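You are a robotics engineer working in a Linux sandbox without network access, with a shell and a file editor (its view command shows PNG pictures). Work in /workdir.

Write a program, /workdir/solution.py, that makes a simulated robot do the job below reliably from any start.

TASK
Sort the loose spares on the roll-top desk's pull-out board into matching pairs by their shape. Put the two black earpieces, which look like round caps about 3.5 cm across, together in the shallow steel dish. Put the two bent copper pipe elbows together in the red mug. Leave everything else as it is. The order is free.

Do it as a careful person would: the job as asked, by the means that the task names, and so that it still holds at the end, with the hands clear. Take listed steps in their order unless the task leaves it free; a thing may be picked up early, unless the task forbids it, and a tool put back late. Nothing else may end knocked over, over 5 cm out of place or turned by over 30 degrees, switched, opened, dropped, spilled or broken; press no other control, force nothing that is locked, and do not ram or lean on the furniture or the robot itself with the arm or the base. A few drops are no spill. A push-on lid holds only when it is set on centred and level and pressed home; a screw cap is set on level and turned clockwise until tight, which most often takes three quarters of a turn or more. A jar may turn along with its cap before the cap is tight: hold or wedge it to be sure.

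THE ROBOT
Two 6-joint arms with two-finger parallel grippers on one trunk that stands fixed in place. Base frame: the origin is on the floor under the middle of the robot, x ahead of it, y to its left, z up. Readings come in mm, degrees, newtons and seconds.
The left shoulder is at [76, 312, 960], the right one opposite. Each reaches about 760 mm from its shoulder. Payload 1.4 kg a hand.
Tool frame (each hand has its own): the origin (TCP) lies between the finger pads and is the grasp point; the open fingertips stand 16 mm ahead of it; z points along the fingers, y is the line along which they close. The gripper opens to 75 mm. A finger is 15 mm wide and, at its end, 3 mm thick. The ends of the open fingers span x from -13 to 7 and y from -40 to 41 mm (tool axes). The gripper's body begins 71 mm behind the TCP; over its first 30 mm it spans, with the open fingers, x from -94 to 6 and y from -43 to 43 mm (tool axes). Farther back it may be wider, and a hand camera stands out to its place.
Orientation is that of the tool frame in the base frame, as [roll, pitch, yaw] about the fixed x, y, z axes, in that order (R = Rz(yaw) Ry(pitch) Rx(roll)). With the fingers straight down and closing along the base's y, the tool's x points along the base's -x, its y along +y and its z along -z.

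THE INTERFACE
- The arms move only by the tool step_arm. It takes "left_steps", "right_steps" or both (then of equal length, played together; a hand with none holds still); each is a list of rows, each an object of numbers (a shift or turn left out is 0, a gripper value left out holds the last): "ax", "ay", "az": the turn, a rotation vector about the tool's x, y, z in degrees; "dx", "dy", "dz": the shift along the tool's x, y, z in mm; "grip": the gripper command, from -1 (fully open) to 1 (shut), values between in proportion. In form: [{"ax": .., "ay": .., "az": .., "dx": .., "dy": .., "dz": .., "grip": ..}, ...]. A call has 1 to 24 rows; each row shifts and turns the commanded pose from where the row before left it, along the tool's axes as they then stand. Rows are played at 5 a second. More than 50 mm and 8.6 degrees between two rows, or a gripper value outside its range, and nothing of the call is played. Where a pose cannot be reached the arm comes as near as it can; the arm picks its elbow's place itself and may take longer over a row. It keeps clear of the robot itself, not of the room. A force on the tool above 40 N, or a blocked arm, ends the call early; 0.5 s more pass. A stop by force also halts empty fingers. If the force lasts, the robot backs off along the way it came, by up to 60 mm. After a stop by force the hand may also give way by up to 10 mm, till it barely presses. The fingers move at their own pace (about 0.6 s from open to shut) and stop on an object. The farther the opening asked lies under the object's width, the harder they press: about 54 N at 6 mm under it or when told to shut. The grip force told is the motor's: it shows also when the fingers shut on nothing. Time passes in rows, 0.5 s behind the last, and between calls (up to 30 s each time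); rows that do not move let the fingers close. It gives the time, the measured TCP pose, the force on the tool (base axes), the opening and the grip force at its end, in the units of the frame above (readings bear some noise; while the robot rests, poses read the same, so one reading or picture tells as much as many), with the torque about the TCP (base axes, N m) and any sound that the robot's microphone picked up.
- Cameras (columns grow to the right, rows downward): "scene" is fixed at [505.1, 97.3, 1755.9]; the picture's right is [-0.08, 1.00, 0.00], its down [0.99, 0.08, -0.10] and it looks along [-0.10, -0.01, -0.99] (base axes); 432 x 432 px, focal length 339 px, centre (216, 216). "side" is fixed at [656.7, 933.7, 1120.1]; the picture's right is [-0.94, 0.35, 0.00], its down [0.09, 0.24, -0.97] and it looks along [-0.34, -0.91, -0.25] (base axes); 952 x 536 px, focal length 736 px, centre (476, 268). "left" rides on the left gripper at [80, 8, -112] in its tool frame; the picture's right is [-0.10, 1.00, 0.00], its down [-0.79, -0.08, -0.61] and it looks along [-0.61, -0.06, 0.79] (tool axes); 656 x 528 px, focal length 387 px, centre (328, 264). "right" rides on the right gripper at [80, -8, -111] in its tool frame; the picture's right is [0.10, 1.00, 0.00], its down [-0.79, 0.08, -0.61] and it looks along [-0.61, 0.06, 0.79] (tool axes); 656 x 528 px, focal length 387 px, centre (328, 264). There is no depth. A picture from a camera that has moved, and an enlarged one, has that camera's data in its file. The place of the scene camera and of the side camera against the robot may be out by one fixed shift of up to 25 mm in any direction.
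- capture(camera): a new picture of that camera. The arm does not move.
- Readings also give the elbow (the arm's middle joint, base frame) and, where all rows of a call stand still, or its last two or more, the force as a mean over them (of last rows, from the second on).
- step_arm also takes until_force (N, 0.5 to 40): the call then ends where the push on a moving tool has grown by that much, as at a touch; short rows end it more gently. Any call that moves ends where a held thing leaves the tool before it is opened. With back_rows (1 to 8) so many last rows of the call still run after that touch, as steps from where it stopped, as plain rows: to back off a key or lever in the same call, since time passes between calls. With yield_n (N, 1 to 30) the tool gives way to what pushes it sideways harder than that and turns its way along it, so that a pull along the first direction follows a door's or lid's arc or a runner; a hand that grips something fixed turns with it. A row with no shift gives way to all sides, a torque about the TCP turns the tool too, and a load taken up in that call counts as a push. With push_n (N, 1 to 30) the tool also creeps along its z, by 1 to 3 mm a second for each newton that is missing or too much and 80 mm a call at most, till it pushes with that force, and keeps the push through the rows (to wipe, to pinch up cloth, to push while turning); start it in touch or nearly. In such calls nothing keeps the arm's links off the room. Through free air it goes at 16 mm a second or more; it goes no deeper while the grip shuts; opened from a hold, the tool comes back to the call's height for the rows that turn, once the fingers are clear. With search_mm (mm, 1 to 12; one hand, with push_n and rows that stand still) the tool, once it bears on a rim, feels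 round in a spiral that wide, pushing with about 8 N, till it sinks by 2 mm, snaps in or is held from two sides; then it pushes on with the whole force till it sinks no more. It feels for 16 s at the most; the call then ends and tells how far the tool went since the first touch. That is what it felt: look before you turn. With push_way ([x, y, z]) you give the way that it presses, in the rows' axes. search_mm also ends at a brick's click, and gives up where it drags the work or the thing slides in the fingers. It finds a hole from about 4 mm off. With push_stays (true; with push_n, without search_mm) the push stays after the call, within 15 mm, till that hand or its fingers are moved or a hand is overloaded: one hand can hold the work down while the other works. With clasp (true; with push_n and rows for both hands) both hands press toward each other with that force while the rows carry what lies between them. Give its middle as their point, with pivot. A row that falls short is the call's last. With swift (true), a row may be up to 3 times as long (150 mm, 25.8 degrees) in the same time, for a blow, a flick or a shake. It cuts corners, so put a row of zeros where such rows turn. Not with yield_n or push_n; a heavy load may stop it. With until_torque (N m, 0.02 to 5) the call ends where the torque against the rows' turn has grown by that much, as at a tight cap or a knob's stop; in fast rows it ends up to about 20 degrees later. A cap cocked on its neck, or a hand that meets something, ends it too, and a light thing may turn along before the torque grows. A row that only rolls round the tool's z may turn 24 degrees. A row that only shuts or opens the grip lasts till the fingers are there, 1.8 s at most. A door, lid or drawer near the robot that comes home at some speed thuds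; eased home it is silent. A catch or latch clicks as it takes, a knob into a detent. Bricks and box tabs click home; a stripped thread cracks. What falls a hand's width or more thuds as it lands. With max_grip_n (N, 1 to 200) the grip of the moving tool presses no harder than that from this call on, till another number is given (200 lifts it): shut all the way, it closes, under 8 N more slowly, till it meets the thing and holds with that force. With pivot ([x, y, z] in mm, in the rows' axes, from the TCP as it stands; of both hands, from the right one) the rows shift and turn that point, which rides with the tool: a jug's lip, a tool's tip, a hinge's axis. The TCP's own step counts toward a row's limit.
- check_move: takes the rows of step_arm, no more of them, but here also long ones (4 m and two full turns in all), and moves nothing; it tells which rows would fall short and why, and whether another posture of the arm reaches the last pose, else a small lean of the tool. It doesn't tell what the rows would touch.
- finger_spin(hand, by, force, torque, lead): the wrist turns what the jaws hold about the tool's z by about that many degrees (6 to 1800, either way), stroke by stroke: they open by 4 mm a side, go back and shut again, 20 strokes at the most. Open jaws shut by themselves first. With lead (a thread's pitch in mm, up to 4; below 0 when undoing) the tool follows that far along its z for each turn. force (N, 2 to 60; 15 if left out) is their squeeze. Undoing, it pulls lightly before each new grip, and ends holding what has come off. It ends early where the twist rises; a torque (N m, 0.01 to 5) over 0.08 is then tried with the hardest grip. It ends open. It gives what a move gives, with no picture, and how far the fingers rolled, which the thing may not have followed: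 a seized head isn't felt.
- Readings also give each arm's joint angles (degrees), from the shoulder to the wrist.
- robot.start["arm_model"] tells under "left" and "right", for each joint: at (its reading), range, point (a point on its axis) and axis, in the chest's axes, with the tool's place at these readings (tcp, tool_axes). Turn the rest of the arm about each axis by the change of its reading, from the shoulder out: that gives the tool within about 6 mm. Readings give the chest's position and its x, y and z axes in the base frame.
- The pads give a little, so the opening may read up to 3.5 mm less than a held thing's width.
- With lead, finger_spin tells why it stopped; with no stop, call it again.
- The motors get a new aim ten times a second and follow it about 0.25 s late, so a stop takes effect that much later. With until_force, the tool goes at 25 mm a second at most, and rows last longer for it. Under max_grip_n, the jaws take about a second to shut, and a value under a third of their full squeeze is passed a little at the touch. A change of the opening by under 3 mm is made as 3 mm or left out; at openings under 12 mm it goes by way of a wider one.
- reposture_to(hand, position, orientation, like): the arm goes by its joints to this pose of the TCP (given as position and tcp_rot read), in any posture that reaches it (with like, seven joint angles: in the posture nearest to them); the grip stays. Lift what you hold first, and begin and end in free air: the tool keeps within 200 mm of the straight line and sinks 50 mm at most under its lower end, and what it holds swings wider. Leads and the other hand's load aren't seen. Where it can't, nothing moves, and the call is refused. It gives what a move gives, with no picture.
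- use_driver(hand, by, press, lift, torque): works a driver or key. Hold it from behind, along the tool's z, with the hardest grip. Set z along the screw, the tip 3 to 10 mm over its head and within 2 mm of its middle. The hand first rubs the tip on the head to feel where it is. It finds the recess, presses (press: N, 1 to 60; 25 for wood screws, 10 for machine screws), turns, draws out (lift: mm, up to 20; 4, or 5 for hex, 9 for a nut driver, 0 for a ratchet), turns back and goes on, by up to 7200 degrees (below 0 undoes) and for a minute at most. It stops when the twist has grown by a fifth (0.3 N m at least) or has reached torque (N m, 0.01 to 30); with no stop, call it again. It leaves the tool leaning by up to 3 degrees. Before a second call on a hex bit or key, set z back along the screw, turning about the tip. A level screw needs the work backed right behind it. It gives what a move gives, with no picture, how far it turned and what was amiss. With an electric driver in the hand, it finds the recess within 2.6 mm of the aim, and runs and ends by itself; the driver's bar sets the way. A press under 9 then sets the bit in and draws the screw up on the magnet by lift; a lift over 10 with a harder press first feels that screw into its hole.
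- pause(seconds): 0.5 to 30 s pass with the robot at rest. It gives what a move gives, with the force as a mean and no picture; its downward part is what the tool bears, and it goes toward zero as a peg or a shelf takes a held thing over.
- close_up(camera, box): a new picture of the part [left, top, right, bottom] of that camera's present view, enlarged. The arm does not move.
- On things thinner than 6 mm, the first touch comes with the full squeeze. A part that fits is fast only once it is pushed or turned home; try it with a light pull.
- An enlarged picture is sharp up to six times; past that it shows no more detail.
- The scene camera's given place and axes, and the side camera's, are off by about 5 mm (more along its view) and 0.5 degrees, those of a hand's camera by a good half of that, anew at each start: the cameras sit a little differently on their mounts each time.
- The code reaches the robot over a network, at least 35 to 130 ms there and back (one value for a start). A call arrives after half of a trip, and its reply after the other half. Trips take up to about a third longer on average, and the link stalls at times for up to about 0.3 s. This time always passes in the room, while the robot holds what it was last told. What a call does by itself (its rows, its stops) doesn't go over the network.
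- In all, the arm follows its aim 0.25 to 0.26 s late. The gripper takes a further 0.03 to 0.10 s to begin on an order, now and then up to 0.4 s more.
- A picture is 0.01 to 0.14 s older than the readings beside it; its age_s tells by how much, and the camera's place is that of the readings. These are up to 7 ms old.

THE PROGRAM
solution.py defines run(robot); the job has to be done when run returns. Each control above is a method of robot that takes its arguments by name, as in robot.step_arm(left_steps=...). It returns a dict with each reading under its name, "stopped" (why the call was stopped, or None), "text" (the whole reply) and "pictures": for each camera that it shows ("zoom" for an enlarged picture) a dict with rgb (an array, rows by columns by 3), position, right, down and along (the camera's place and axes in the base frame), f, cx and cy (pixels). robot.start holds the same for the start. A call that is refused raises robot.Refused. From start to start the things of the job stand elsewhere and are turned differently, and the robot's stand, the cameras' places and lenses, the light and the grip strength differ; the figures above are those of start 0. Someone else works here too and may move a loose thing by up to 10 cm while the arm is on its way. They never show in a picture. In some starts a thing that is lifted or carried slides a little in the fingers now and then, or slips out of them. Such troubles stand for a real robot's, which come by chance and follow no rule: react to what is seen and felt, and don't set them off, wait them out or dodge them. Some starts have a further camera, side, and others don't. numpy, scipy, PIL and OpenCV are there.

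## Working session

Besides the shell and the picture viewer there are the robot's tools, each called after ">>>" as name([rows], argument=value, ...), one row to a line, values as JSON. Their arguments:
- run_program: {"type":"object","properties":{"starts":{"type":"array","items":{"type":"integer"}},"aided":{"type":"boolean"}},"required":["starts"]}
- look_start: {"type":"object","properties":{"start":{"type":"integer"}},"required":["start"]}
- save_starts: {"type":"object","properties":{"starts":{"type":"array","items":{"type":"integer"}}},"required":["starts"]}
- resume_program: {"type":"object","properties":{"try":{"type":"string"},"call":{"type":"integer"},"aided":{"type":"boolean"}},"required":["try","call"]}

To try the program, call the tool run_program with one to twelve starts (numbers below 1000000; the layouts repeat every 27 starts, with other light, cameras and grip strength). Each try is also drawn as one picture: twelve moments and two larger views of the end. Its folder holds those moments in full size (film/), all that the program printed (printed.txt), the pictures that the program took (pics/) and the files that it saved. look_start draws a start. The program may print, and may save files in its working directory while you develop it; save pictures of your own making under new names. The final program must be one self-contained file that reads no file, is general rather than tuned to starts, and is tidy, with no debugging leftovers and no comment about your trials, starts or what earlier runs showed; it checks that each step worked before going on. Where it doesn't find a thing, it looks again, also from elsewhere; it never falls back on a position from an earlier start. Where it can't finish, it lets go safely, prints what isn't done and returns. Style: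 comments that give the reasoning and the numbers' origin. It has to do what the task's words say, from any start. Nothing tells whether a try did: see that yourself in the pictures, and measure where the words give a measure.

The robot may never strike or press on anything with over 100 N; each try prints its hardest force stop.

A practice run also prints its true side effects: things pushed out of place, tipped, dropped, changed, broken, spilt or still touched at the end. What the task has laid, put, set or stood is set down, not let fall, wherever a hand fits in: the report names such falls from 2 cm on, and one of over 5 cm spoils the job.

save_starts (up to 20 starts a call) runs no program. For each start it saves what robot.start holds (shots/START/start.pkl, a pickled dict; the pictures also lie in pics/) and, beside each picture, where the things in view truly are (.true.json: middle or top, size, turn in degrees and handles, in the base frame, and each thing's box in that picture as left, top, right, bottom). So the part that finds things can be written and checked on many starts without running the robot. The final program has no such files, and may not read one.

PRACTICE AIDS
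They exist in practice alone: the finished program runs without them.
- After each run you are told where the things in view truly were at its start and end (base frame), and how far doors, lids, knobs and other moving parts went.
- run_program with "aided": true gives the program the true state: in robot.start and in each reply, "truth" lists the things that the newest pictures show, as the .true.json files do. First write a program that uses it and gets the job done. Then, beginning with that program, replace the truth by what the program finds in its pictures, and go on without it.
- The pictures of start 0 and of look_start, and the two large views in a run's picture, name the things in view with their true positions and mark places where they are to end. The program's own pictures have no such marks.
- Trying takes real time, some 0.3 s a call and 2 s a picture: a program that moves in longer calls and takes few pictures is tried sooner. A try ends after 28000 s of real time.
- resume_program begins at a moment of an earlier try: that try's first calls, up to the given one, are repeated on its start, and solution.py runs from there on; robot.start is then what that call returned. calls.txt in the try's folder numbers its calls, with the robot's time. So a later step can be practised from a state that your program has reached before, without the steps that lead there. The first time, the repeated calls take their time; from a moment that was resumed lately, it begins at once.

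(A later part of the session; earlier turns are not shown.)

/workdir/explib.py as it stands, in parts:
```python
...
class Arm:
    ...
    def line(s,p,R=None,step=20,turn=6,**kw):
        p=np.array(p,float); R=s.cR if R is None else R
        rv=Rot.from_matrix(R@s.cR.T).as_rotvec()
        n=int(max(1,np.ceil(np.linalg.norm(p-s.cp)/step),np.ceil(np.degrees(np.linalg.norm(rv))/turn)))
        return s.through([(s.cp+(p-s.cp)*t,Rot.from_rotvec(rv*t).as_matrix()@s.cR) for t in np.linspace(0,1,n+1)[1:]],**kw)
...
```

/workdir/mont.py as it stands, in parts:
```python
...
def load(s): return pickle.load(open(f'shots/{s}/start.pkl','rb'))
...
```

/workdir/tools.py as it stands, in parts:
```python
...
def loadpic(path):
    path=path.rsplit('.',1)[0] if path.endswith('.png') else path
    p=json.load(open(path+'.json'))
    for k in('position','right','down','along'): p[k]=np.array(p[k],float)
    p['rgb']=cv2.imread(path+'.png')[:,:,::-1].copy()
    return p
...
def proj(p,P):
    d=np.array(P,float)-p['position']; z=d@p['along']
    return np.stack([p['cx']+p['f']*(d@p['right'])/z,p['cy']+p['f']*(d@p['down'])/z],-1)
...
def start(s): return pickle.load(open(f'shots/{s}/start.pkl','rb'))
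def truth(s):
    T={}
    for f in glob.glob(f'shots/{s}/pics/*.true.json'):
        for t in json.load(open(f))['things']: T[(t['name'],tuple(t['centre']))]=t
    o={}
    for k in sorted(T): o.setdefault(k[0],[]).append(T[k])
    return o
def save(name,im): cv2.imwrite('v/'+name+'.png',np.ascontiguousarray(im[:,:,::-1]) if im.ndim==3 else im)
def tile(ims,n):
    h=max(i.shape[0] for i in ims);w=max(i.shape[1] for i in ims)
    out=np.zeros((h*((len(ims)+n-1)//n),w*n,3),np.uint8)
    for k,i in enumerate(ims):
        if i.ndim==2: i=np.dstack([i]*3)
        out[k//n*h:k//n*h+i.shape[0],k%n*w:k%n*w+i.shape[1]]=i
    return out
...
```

View /workdir/v/a.png

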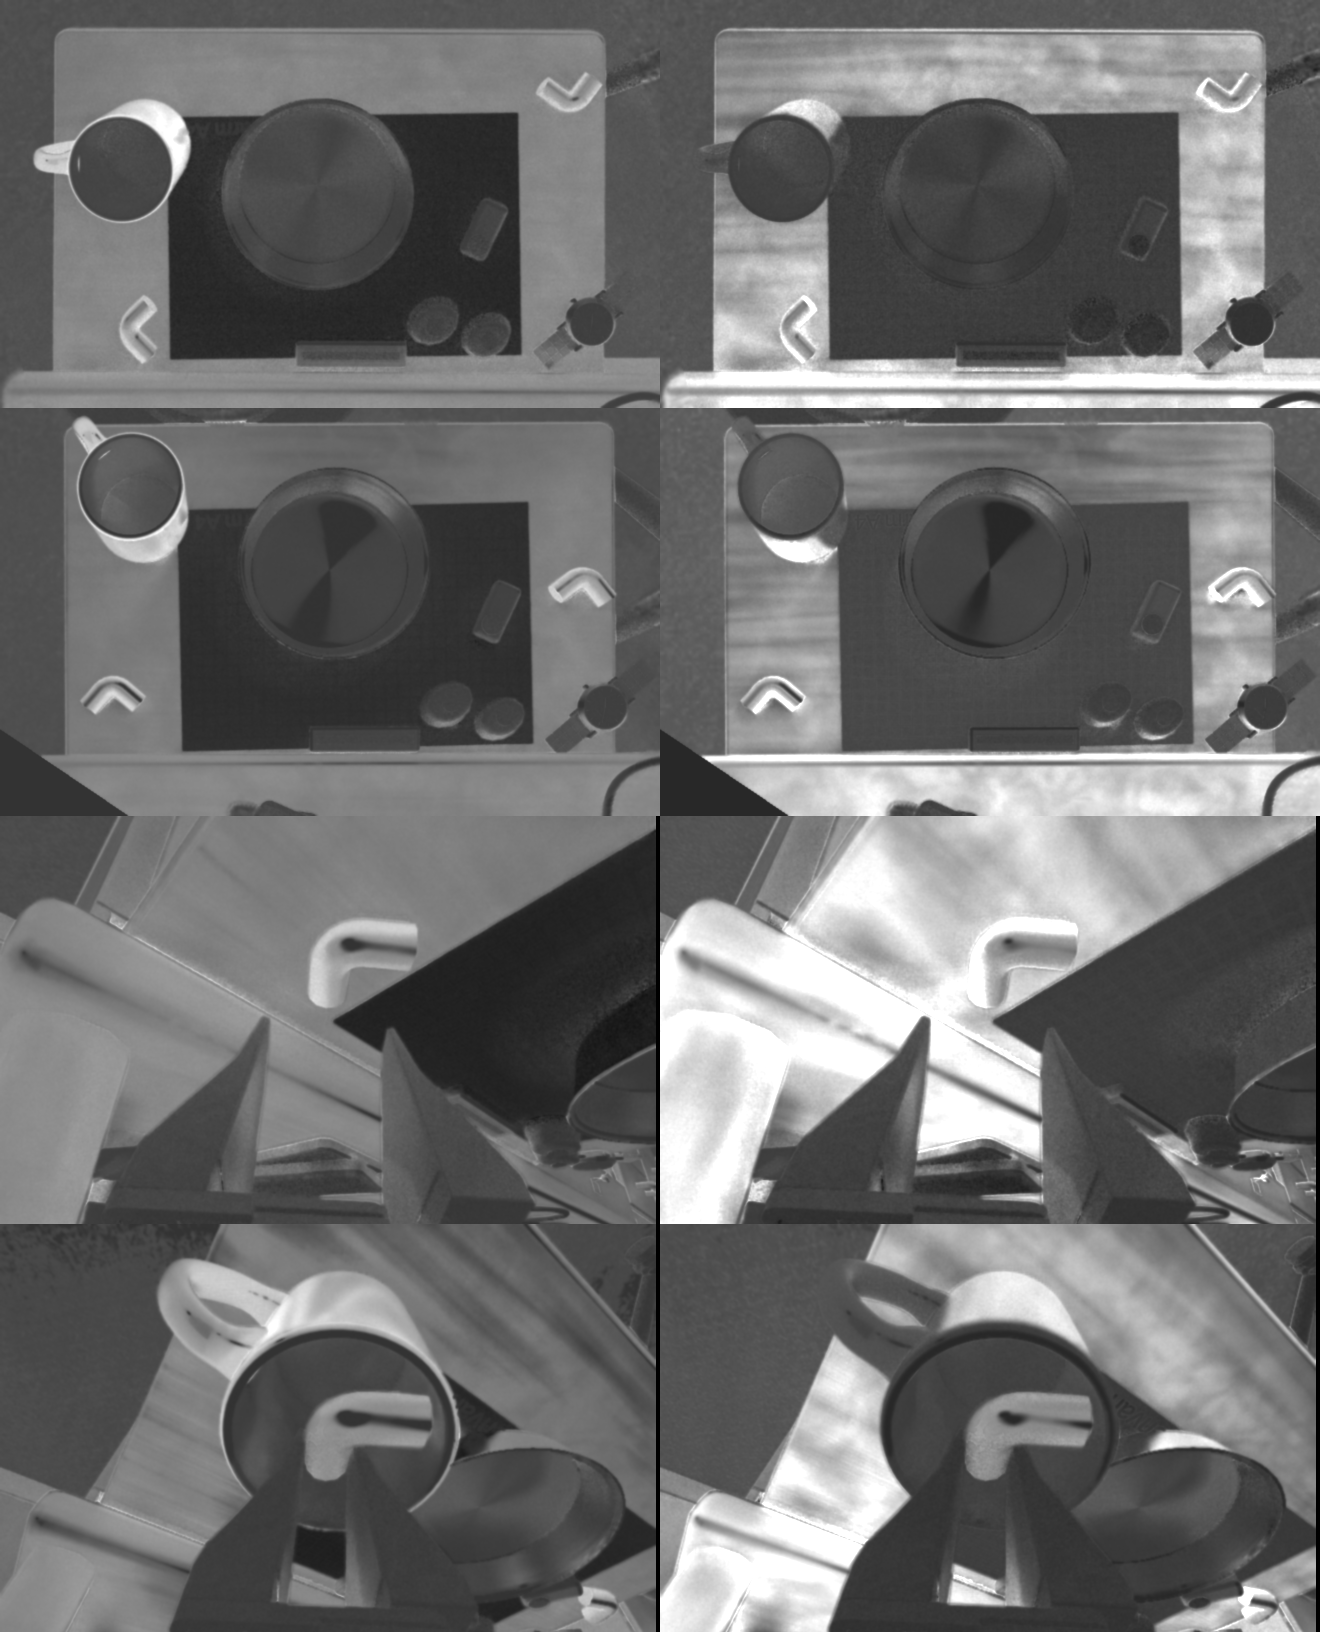

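```bash
cd /workdir; cat > vis0.py <<'E'
import cv2, numpy as np
from scipy.spatial.transform import Rotation as Rot
def blur(a,s): return cv2.GaussianBlur(np.asarray(a,np.float32),(0,0),s)
def disc(r): return cv2.getStructuringElement(cv2.MORPH_ELLIPSE,(2*r+1,2*r+1))
class View:
    def __init__(s,pic):
        s.rgb=pic['rgb'];s.pos=np.array(pic['position'],float)
        s.R=Rot.from_matrix(np.column_stack([pic['right'],pic['down'],pic['along']])).as_matrix()
        s.f=pic['f'];s.c=np.array([pic['cx'],pic['cy']])-0.5
        log=np.log(blur(s.rgb,0.7)+6)
        s.red=log[...,0]-log[...,1]; s.grey=np.log(s.rgb.astype(np.float32).mean(2)+6)
        s.size=np.array(s.rgb.shape[1::-1])
    def project(s,P):
        d=(P-s.pos)@s.R
        return s.c+s.f*d[...,:2]/np.maximum(d[...,2:],1)
    def on_plane(s,uv,z):
        d=np.concatenate([(uv-s.c)/s.f,np.ones_like(uv[...,:1])],-1)@s.R.T
        return s.pos+d*((z-s.pos[2])/d[...,2:])
    def sample(s,im,P,border=0):
        uv=s.project(P).astype(np.float32)
        return cv2.remap(im,uv,None,cv2.INTER_LINEAR,borderValue=border)
def grid(x0,x1,y0,y1,z,step=1.):
    X,Y=np.meshgrid(np.arange(x0,x1,step),np.arange(y0,y1,step),indexing='ij')
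    return np.dstack([X,Y,np.full_like(X,z)]).astype(np.float32)
def mosaic(views,P):
    acc=np.zeros(P.shape[:2]+(3,),np.float32)
    for v in views:
        uv=v.project(P); w=np.clip(np.minimum(uv,v.size-1-uv).min(-1),0,30).astype(np.float32)*(v.f/1000)**4
        acc+=np.dstack([v.sample(v.red,P),v.sample(v.grey,P),np.ones_like(w)])*w[...,None]
    return acc[...,0]/(acc[...,2]+1e-9),acc[...,1]/(acc[...,2]+1e-9),acc[...,2]>0
E
cat > t1.py <<'E'
from tools import *
from vis0 import *
np.set_printoptions(precision=2)
for s in range(40):
    v=View(start(s)['pictures']['scene']); D=np.array(truth(s)['steel parts dish'][0]['centre'])
    P=grid(300,850,-350,450,738,2.)
    red,grey,ok=mosaic([v],P)
    X=P[...,0]-D[0];Y=P[...,1]-D[1]
    mat=(X>95)&(X<115)&(Y>-90)&(Y<50); wood=(X>-100)&(X<-85)&(Y>-50)&(Y<150); dish=np.hypot(X,Y)<35
    uv=v.project(D+np.array([[-125,-220,-24],[-125,240,-24],[160,-220,-24],[160,240,-24]]))
    print(s,np.array([np.median(red[m]) for m in(mat,dish,wood)]),np.exp([np.median(grey[m]) for m in(mat,dish,wood)]).round(),np.minimum(uv,432-uv).min(1).round(), end=' || ' if s%2==0 else '\n')
E
python3 t1.py
```

```text
0 [-0.06  0.1   0.41] [ 85. 140. 124.] [125. 156. 115. 115.] || 1 [-0.06  0.1   0.38] [ 94. 152. 134.] [93. 93. 21. 47.]
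2 [-0.11  0.07  0.36] [ 74. 128. 118.] [ 53. 118.  41. 110.] || 3 [-0.05  0.06  0.4 ] [ 81. 221. 117.] [141.  99.  17.  -7.]
4 [-0.03  0.09  0.39] [ 64. 149. 117.] [123.  51.  56.  -4.] || 5 [-0.06  0.1   0.39] [ 68. 117. 100.] [ 90. 148.  24.  86.]
6 [-0.08  0.07  0.33] [ 81. 146. 135.] [129.  57.  60.  13.] || 7 [-0.05  0.15  0.49] [62. 89. 86.] [ 95. 101.  52. 112.]
8 [-0.09  0.12  0.39] [ 70. 107. 129.] [ 33. 120.  71. 110.] || 9 [-0.08  0.11  0.41] [ 66.  97. 101.] [ 66. 106.  29.  72.]
10 [-0.07  0.14  0.47] [66. 88. 89.] [105.  56.  78.  90.] || 11 [-0.03  0.1   0.33] [ 96. 188. 154.] [ 72. 142.  -5.  42.]
12 [-0.11  0.02  0.3 ] [ 81. 177. 141.] [126.  88.  60.  36.] || 13 [-0.09  0.08  0.42] [ 73. 110. 105.] [111. 131. 122. 128.]
14 [-0.07  0.09  0.39] [ 68. 117.  94.] [ 75. 141. -29.  52.] || 15 [-0.06  0.1   0.37] [ 73. 133. 119.] [ 73. 119.   3.  57.]
16 [-0.06  0.09  0.42] [ 79. 143. 114.] [109.  50.  68.  15.] || 17 [-0.07  0.1   0.42] [ 69. 113. 105.] [ 63. 102.  28.  70.]
18 [-0.1   0.11  0.42] [62. 87. 91.] [ 36. 132.  39.  95.] || 19 [-0.05  0.11  0.45] [ 71. 132. 108.] [138.  29. 123.  37.]
20 [-0.05  0.14  0.49] [ 69. 103.  99.] [59. 79. 70. 86.] || 21 [-0.01  0.15  0.45] [ 64. 115. 102.] [87. 91. 73. 60.]
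22 [-0.09  0.06  0.39] [ 75. 138. 105.] [144.  44. 110.  58.] || 23 [-0.1   0.    0.35] [ 76. 220. 120.] [131.  51.  66.   4.]
24 [-0.05  0.06  0.39] [ 69. 191. 116.] [131.  86.  59.  16.] || 25 [-0.09  0.04  0.37] [ 69. 146. 102.] [134. 116.  60.  33.]
26 [-0.11  0.04  0.34] [ 97. 176. 126.] [ 82. 122.  23.  51.] || 27 [-0.06  0.14  0.47] [66. 89. 90.] [62. 39. 71. 87.]
28 [-0.07  0.05  0.38] [ 70. 160.  99.] [130.  98.  47.  -7.] || 29 [-0.04  0.02  0.38] [ 79. 251. 141.] [140. 106.  75.  48.]
30 [-0.16  0.04  0.38] [ 71.  99. 109.] [ 93. 170.  38. 120.] || 31 [-0.13  0.07  0.37] [64. 97. 95.] [ 31. 139.  52. 102.]
32 [-0.09  0.07  0.36] [ 72. 127. 110.] [ 88. 139.  30.  91.] || 33 [-0.16  0.02  0.34] [ 71. 108. 106.] [ 79. 173.  66. 114.]
34 [-0.09  0.07  0.4 ] [ 85. 146. 113.] [78. 66. 68. 51.] || 35 [-0.05  0.13  0.46] [62. 99. 96.] [134.  76.  90.  40.]
36 [-0.1   0.13  0.43] [ 70.  97. 100.] [ 51. 138.  59. 123.] || 37 [-0.07  0.08  0.37] [ 64. 126. 102.] [106. 149.  -5.  46.]
38 [-0.11  0.07  0.4 ] [ 73. 108. 105.] [142. 152. 109. 132.] || 39 [0.   0.17 0.49] [ 71. 113. 109.] [ 88. 177.  62. 122.]
```

```bash
cd /workdir; python3 -c "
from tools import *
def rect(p,P0,ex,ey,x0,x1,y0,y1,s=5,g=10,gam=0.6):
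    X,Y=np.meshgrid(np.arange(x0,x1,1/s),np.arange(y0,y1,1/s))
    uv=proj(p,np.array(P0)+X[...,None]*ex+Y[...,None]*ey).astype(np.float32)-0.5
    im=cv2.remap(p['rgb'],uv[...,0],uv[...,1],cv2.INTER_LINEAR)
    im=(255*(im/255.)**gam).astype(np.uint8)
    for x in range(x0,x1,g):
        cv2.line(im,(int((x-x0)*s),0),(int((x-x0)*s),im.shape[0]),(0,255,0) if x==0 else (0,120,200),1); cv2.putText(im,str(x),(int((x-x0)*s),12),0,0.4,(255,255,0))
    for y in range(y0,y1,g):
        cv2.line(im,(0,int((y-y0)*s)),(im.shape[1],int((y-y0)*s)),(0,255,0) if y==0 else (0,120,200),1); cv2.putText(im,str(y),(0,int((y-y0)*s)),0,0.4,(255,255,0))
    return im
ims=[]
p=loadpic('runs/003_start2/pics/004_zoom');R=Rot.from_euler('z',-66,degrees=True).as_matrix()
ims.append(rect(p,[513,251,744],R[:,1],R[:,0],-40,40,-40,40,7,gam=1))
p=loadpic('runs/003_start2/pics/002_zoom');R=Rot.from_euler('z',-150,degrees=True).as_matrix()
ims.append(rect(p,[635,127,748],R[:,1],R[:,0],-40,40,-40,40,7))
p=loadpic('runs/003_start2/pics/003_zoom')
ims.append(rect(p,[475,-108,830],np.array([0,1,0]),np.array([1,0,0]),-60,60,-60,60,4.66,gam=1))
p=loadpic('runs/006_start1/pics/010_right')
p=loadpic('runs/003_start2/pics/005_zoom')
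ims.append(rect(p,[647,170,750],p['right'],p['down'],-40,40,-40,40,7))
L=pickle.load(open('runs/005_start7/log.pkl','rb'));Z=[e['pic'] for e in L if e.get('cam')=='scene']
ims.append(rect(Z[2],[575,33,780],np.array([0,1,0]),np.array([1,0,0]),-100,100,-100,100,2.8,20,gam=1))
p=loadpic('runs/004_start2/pics/008_zoom')
ims.append(rect(p,[525,32,759],p['right'],p['down'],-100,100,-100,100,2.8,20,gam=1))
save('a',tile(ims,3))
"
```

```text
(no output)
```

View /workdir/v/a.png

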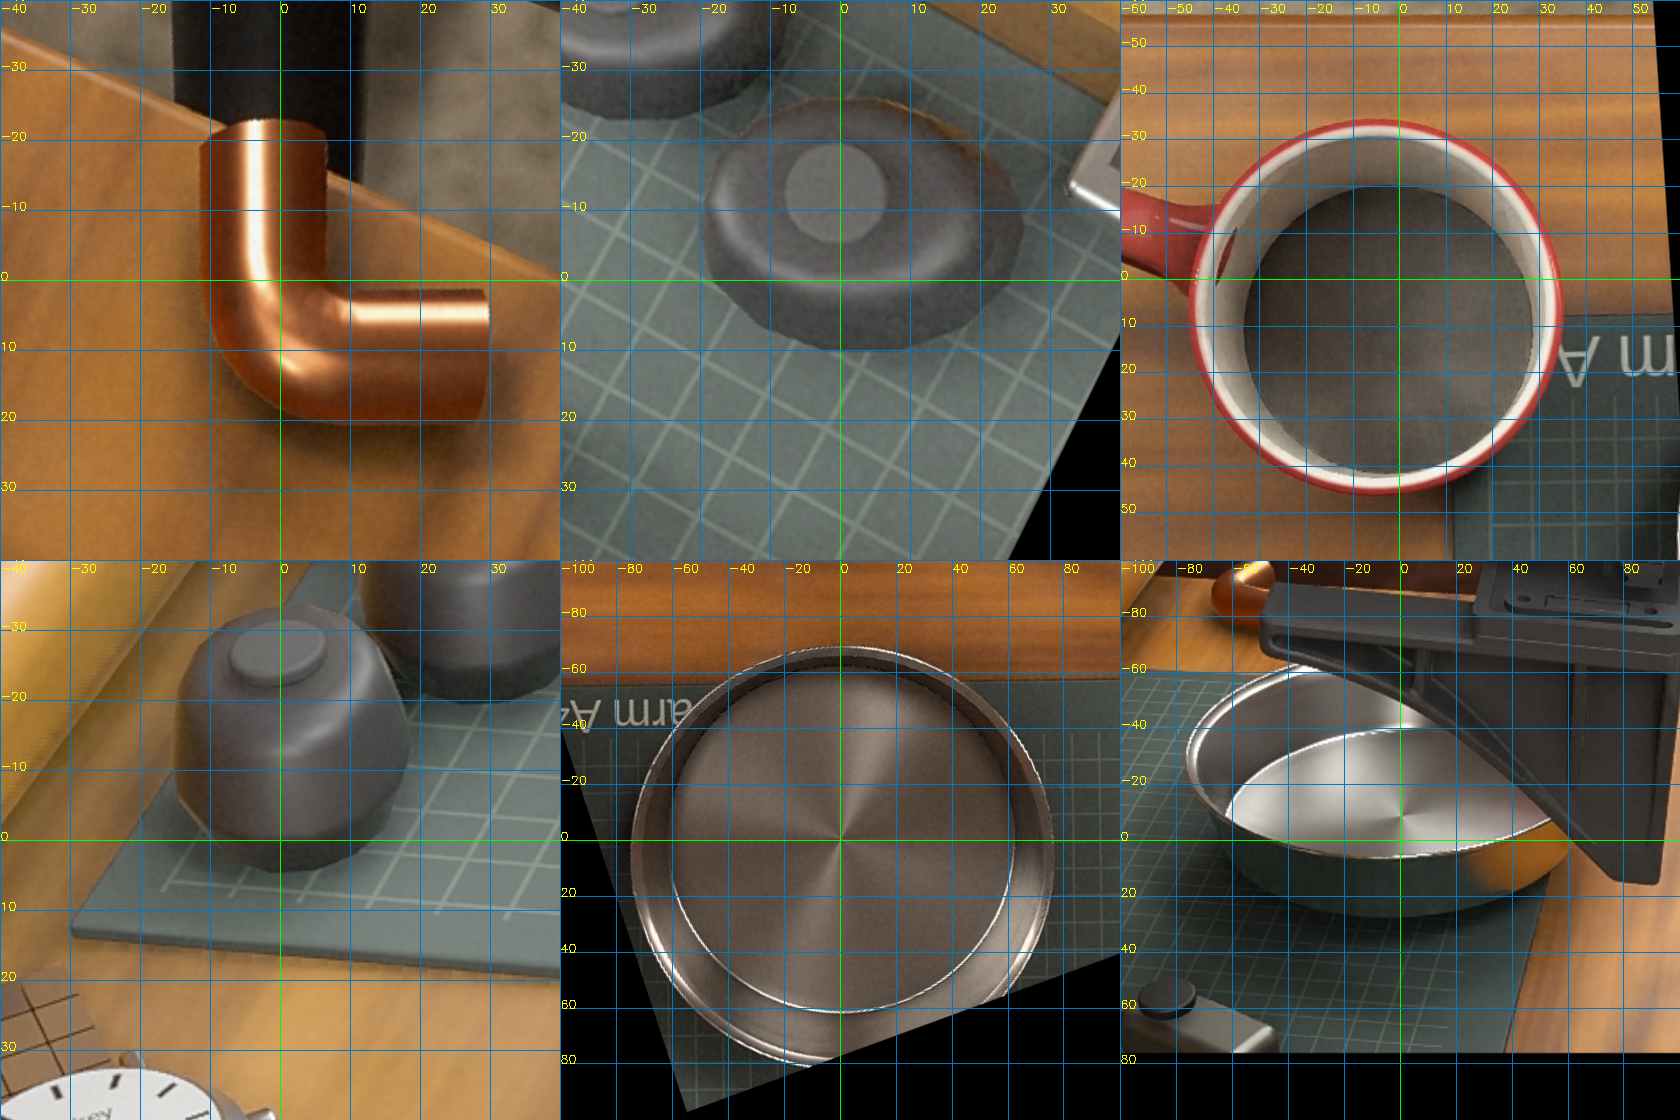

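```bash
mkdir -p /workdir/src; cd /workdir/src; cat > a_head.py <<'E'
"""Sorts the spares on the pull-out board: earpieces into the dish, elbows into the mug.

How it works
  * The scene camera's close-ups are joined into one picture from above. It gives the
    places of all things, and serves as a map of the board's grain and the mat's grid.
  * The joint readings miss the hand's true pose by degrees, so each hand picture is laid
    over that map. This tells where the hand really is, and the readings are corrected.
  * With its fingers straight down an arm reaches only the front of the board. Every grasp
    and release is therefore chosen among many leaning poses, by reach and by clearance
    between a point model of the hand and a model of the desk and the things on it.
  * The thing is looked at again just before it is taken, and so is its container before
    it is let go. After each thing the board is surveyed anew, and what is left is done next.

Units are mm, degrees and newtons, in the base frame as the scene camera gives it.
"""
import copy
import itertools

import cv2
import numpy as np
from scipy.spatial.transform import Rotation


# ---------------------------------------------------------------- small geometry

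UP = np.array([0.0, 0.0, 1.0])


def rot(axis, degrees):
    """Rotation matrices about axis 0, 1 or 2, for any array of angles."""
    angle = np.radians(np.asarray(degrees, float))
    i, j = (axis + 1) % 3, (axis + 2) % 3
    R = np.zeros(angle.shape + (3, 3))
    R[..., axis, axis] = 1
    R[..., i, i] = R[..., j, j] = np.cos(angle)
    R[..., j, i] = np.sin(angle)
    R[..., i, j] = -np.sin(angle)
    return R


def turn(vector):
    """Rotation matrices from rotation vectors in degrees."""
    return Rotation.from_rotvec(vector, degrees=True).as_matrix()


def turn_of(R):
    return Rotation.from_matrix(R).as_rotvec(degrees=True)


def norm(v):
    return np.sqrt(np.einsum("...i,...i->...", v, v))


def unit(v):
    return v / (norm(v)[..., None] + 1e-9)


def apply(R, v):
    """R times v, for stacks of either."""
    return np.einsum("...ij,...j->...i", R, v)


def placed(points, p, R):
    """Points of a body at each of the poses p, R."""
    return points @ np.swapaxes(R, -1, -2) + p[..., None, :]


def combinations(*values):
    """All combinations of the values, one column for each argument."""
    return np.stack(np.meshgrid(*values, indexing="ij"), -1).reshape(-1, len(values)).astype(float)


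def ring(rx, ry, z, count=24):
    angle = np.arange(count) * 2 * np.pi / count
    return np.column_stack([rx * np.cos(angle), ry * np.sin(angle), np.full(count, z)])


def climb(score, x, steps, rounds=4):
    """Pattern search: the nearby x of highest score, with the steps halved each round."""
    x, steps = np.array(x, float), np.array(steps, float)
    moves = combinations(*[(0, -1, 1)] * len(x))
    for _ in range(rounds):
        for _ in range(12):
            scores = score(x + moves * steps)
            best = int(np.argmax(scores))
            x = x + moves[best] * steps
            if best == 0:
                break
        steps = steps / 2
    return x, float(scores[best])


E
cat > c_view.py <<'E'
# ---------------------------------------------------------------- pictures

def blur(image, sigma):
    return cv2.GaussianBlur(np.asarray(image, np.float32), (0, 0), sigma)


def disc(radius):
    return cv2.getStructuringElement(cv2.MORPH_ELLIPSE, (2 * int(radius) + 1,) * 2)


def grown(mask, radius):
    return cv2.dilate(mask.astype(np.uint8), disc(radius)) > 0


def shrunk(mask, radius):
    return cv2.erode(mask.astype(np.uint8), disc(radius)) > 0


def ramp(value, low, high):
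    return np.clip((value - low) / (high - low), 0, 1)


def fill_hull(mask, pixels, value):
    hull = cv2.convexHull(np.clip(pixels.reshape(-1, 2), -8000, 8000).round().astype(np.int32))
    cv2.fillConvexPoly(mask, hull, value)


def plane_grid(centre, half_x, half_y, step):
    """Points of a level plane, rows along x and columns along y."""
    x, y = np.meshgrid(np.arange(-half_x, half_x, step), np.arange(-half_y, half_y, step), indexing="ij")
    return np.dstack([x, y, 0 * x]) + centre


class View:
    """A picture with its camera.

    Colours are judged by "red" = log(R / G), which shading leaves alone. Against grey things
    the mat lies about 0.16 lower, the wood 0.3 higher, copper 0.6 and the mug 0.7 or more.
    "grey" is the log of the brightness. "free" marks the pixels that show the room.
    """

    def __init__(self, picture):
        self.rgb = picture["rgb"]
        self.pos = np.array(picture["position"], float)
        axes = np.column_stack([picture["right"], picture["down"], picture["along"]])
        self.R = Rotation.from_matrix(axes).as_matrix()
        self.f = picture["f"]
        self.centre = np.array([picture["cx"], picture["cy"]]) - 0.5
        self.size = np.array(self.rgb.shape[1::-1])
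        # The 6 counts that are added keep the grain of dark pixels from blowing up in the log.
        smooth = blur(self.rgb, 0.7) + 6
        self.red = np.log(smooth[..., 0] / smooth[..., 1])
        self.grey = np.log(smooth.mean(2))
        self.free = np.ones(self.red.shape, np.float32)

    def project(self, points):
        local = (points - self.pos) @ self.R
        return self.centre + self.f * local[..., :2] / np.maximum(local[..., 2:], 1)

    def rays(self, pixels):
        xy = (pixels - self.centre) / self.f
        return np.concatenate([xy, np.ones_like(xy[..., :1])], -1) @ self.R.T

    def on_plane(self, pixels, z):
        rays = self.rays(pixels)
        return self.pos + rays * (z - self.pos[2]) / rays[..., 2:]

    def sample(self, points, *images):
        """The images' values where the points (a 2-d array of them) show; 0 outside."""
        pixels = self.project(points).astype(np.float32)
        return [cv2.remap(image, pixels, None, cv2.INTER_LINEAR) for image in images]


def close_up(robot, view, point, half):
    """An enlarged scene picture that shows half mm to each side of the point."""
    middle = view.project(point)
    reach = half * view.f / norm(point - view.pos)
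    low = np.clip(middle - reach, 0, view.size - 2 * reach - 1)
    box = [int(v) for v in (*low, *(low + 2 * reach))]
    return View(robot.close_up(camera="scene", box=box)["pictures"]["zoom"])


def joined(views, centre, step=0.6):
    """One picture straight down from the place that the views share, step mm to the pixel."""
    points = plane_grid(centre, 210, 300, step)
    colour = np.zeros(points.shape, np.float32)
    total = np.zeros(points.shape[:2], np.float32)
    for view in views:
        pixels = view.project(points)
        # Seams are blended over 30 px, and an enlarged picture outweighs the whole one.
        weight = np.clip(np.minimum(pixels, view.size - 1 - pixels).min(-1), 0, 30) * (view.f / 1000) ** 4
        colour += view.sample(points, view.rgb)[0] * weight[..., None]
        total += weight
    pos = views[0].pos
    cy, cx = (pos - points[0, 0])[:2] / step + 0.5
    top = View(dict(rgb=colour / (total[..., None] + 1e-9), position=pos, right=(0, 1, 0), down=(1, 0, 0),
                    along=(0, 0, -1), f=(pos[2] - centre[2]) / step, cx=cx, cy=cy))
    top.free = shrunk(total > 0, 3).astype(np.float32)
    return top


E
cat > d_board.py <<'E'
# ---------------------------------------------------------------- the board

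DESK_HEIGHT_GUESS = 740  # a usual desk height; it only aims the first close-ups
GRID_PITCH = 10.0        # the cutting mat's centimetre grid
MAT_THICKNESS = 3.0


def find_mat(view):
    """The mat's rough middle: a green patch of about A4 size with red wood around it."""
    points = plane_grid(np.array([575, 0, DESK_HEIGHT_GUESS]), 400, 600, 5)
    red, free = view.sample(points, view.red, view.free)
    red = np.where(free > 0.99, red, np.median(view.red))
    contrast = cv2.blur(red, (90, 62)) - cv2.blur(red, (58, 40))
    return points.reshape(-1, 3)[np.argmax(contrast)], float(contrast.max())


def look_from_above(robot, mat):
    """Six close-ups, which cover the board however the camera is turned, joined to one picture."""
    whole = View(robot.capture(camera="scene")["pictures"]["scene"])
    tiles = [close_up(robot, whole, mat + (dx, dy, 0), 122) for dx in (-105, 65) for dy in (-185, -10, 165)]
    return joined([whole] + tiles, mat + (-20, -10, 0))


class Board:
    """Height, place and edges of the board. Its own frame starts at the front right corner."""

    def __init__(self, top, mat):
        points = plane_grid(mat, 100, 145, 0.5)
        red, grey = top.sample(points, top.red, top.grey)
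        self.mat_red = float(np.percentile(red, 25))
        green = shrunk(red < self.mat_red + 0.08, 4)
        self.mat_grey = float(np.median(grey[green]))
        # The camera's height is known only to 3 cm; the grid's apparent pitch gives it to 1 mm.
        lines = np.clip(grey - blur(grey, 4), -0.1, 0.3) * green
        spectrum = np.abs(np.fft.rfft2(lines - lines[green].mean() * green, (2048, 2048)))
        fx, fy = np.meshgrid(np.fft.fftfreq(2048, 0.5), np.fft.rfftfreq(2048, 0.5), indexing="ij")
        frequency = np.hypot(fx, fy) * GRID_PITCH / 3  # the third harmonic is the more exact
        power = spectrum ** 2 * (np.abs(frequency - 1) < 0.08)
        power *= power > 0.2 * power.max()
        scale = (power * frequency).sum() / power.sum()
        self.mat = top.pos + (mat - top.pos) * scale
        self.mat_z = self.mat[2]
        self.z = self.mat_z - MAT_THICKNESS

        points = plane_grid(self.mat - (0, 0, MAT_THICKNESS), 215, 300, 1.0)
        red, free = top.sample(points, top.red, top.free)
        rise_x, rise_y = np.gradient(blur(np.minimum(red, self.mat_red + 0.5), 1.5))
        seen = shrunk(free > 0.99, 6)
        rise_x, rise_y = rise_x * seen, rise_y * seen
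        # An edge is where the red rises from floor to wood along most of a line outside the mat.
        front = [points[np.argmax(np.median(rise_x[:105, c - 70:c + 70], 1)), c] for c in (190, 400)]
        self.R = rot(2, np.degrees(np.arctan2(front[0][0] - front[1][0], front[1][1] - front[0][1])))
        right = points[170, np.argmax(np.median(rise_y[60:280, :145], 0))]
        left = points[170, 455 + np.argmin(np.median(rise_y[60:280, 455:], 0))]
        self.corner = right + self.R[:, 0] * ((front[0] - right) @ self.R[:, 0])
        self.width = float((left - right) @ self.R[:, 1])
        self.wood_red = float(np.median(red[int(front[0][0] - points[0, 0, 0]) + 10:, 150:450][:40]))

    def local(self, points):
        return (points - self.corner) @ self.R

    def point(self, local):
        return np.asarray(local, float) @ self.R.T + self.corner


E
cd ..; cat > build.py <<'E'
import glob,sys
src=''.join(open(f).read() for f in sorted(glob.glob('/workdir/src/*.py')))
open('/workdir/sol.py','w').write(src.rstrip()+'\n')
E
cat >> tools.py <<'E'
class Replay:
    """answers capture/close_up from a list of pictures"""
    def __init__(s,pics): s.p=list(pics)
    def capture(s,camera): return {'pictures':{camera:s.p.pop(0)}}
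    def close_up(s,camera,box): return {'pictures':{'zoom':s.p.pop(0)}}
E
python3 build.py; cat > t1.py <<'E'
from tools import *
import sol as S
np.set_printoptions(precision=2)
E=[]
for s in range(40):
    v=S.View(start(s)['pictures']['scene']); D=np.array(truth(s)['steel parts dish'][0]['centre'])
    m,c=S.find_mat(v); E.append([*(m-D-[45,23,0])[:2],c])
print(np.min(E,0),np.max(E,0))
ims=[]
for s in(2,7,11):
    L=pickle.load(open(f'runs/005_start{s}/log.pkl','rb'));D=np.array(truth(s)['steel parts dish'][0]['centre'])
    Z=[S.View(e['pic']) for e in L if e.get('cam')=='scene']
    m,c=S.find_mat(Z[0]); top=S.joined(Z,m+(-20,-10,0)); b=S.Board(top,m)
    print(vars(b),b.corner-D, top.pos-D)
    P=b.point(S.plane_grid(np.array([310,230,45]),60,290,0.5))
    im=top.sample(P,top.rgb)[0].astype(np.uint8); im[::20,::10]=(0,0,255); ims.append(im)
save('a',np.vstack(ims))
E
python3 t1.py
```

```text
[-10.   -11.     0.21] [20.   19.    0.26]
{'mat_red': -0.1073644757270813, 'mat_grey': 4.439786911010742, 'mat': array([579.43,  53.26, 748.05]), 'mat_z': np.float64(748.0500350780576), 'z': np.float64(745.0500350780576), 'R': array([[ 1., -0.,  0.],
       [ 0.,  1.,  0.],
       [ 0.,  0.,  1.]]), 'corner': array([ 407.43, -186.74,  745.05]), 'width': 454.0, 'wood_red': 0.3349230885505676} [-117.57 -218.74  -13.95] [  -8.3 -171.1  876.7]
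{'mat_red': -0.05317925289273262, 'mat_grey': 4.2212910652160645, 'mat': array([627.06,  59.5 , 750.54]), 'mat_z': np.float64(750.5424762665544), 'z': np.float64(747.5424762665544), 'R': array([[ 1., -0.,  0.],
       [ 0.,  1.,  0.],
       [ 0.,  0.,  1.]]), 'corner': array([ 452.06, -183.5 ,  747.54]), 'width': 455.0, 'wood_red': 0.47540295124053955} [-122.94 -216.5   -11.46] [-203.9  -17.1  909.7]
{'mat_red': -0.019897328689694405, 'mat_grey': 4.507038116455078, 'mat': array([516.  , 118.62, 748.13]), 'mat_z': np.float64(748.1289377436561), 'z': np.float64(745.1289377436561), 'R': array([[ 1., -0.,  0.],
       [ 0.,  1.,  0.],
       [ 0.,  0.,  1.]]), 'corner': array([ 344.65, -126.98,  745.13]), 'width': 454.9948413575731, 'wood_red': 0.3356572985649109} [-130.35 -208.98  -13.87] [ 148.4 -111.4  859.9]
```

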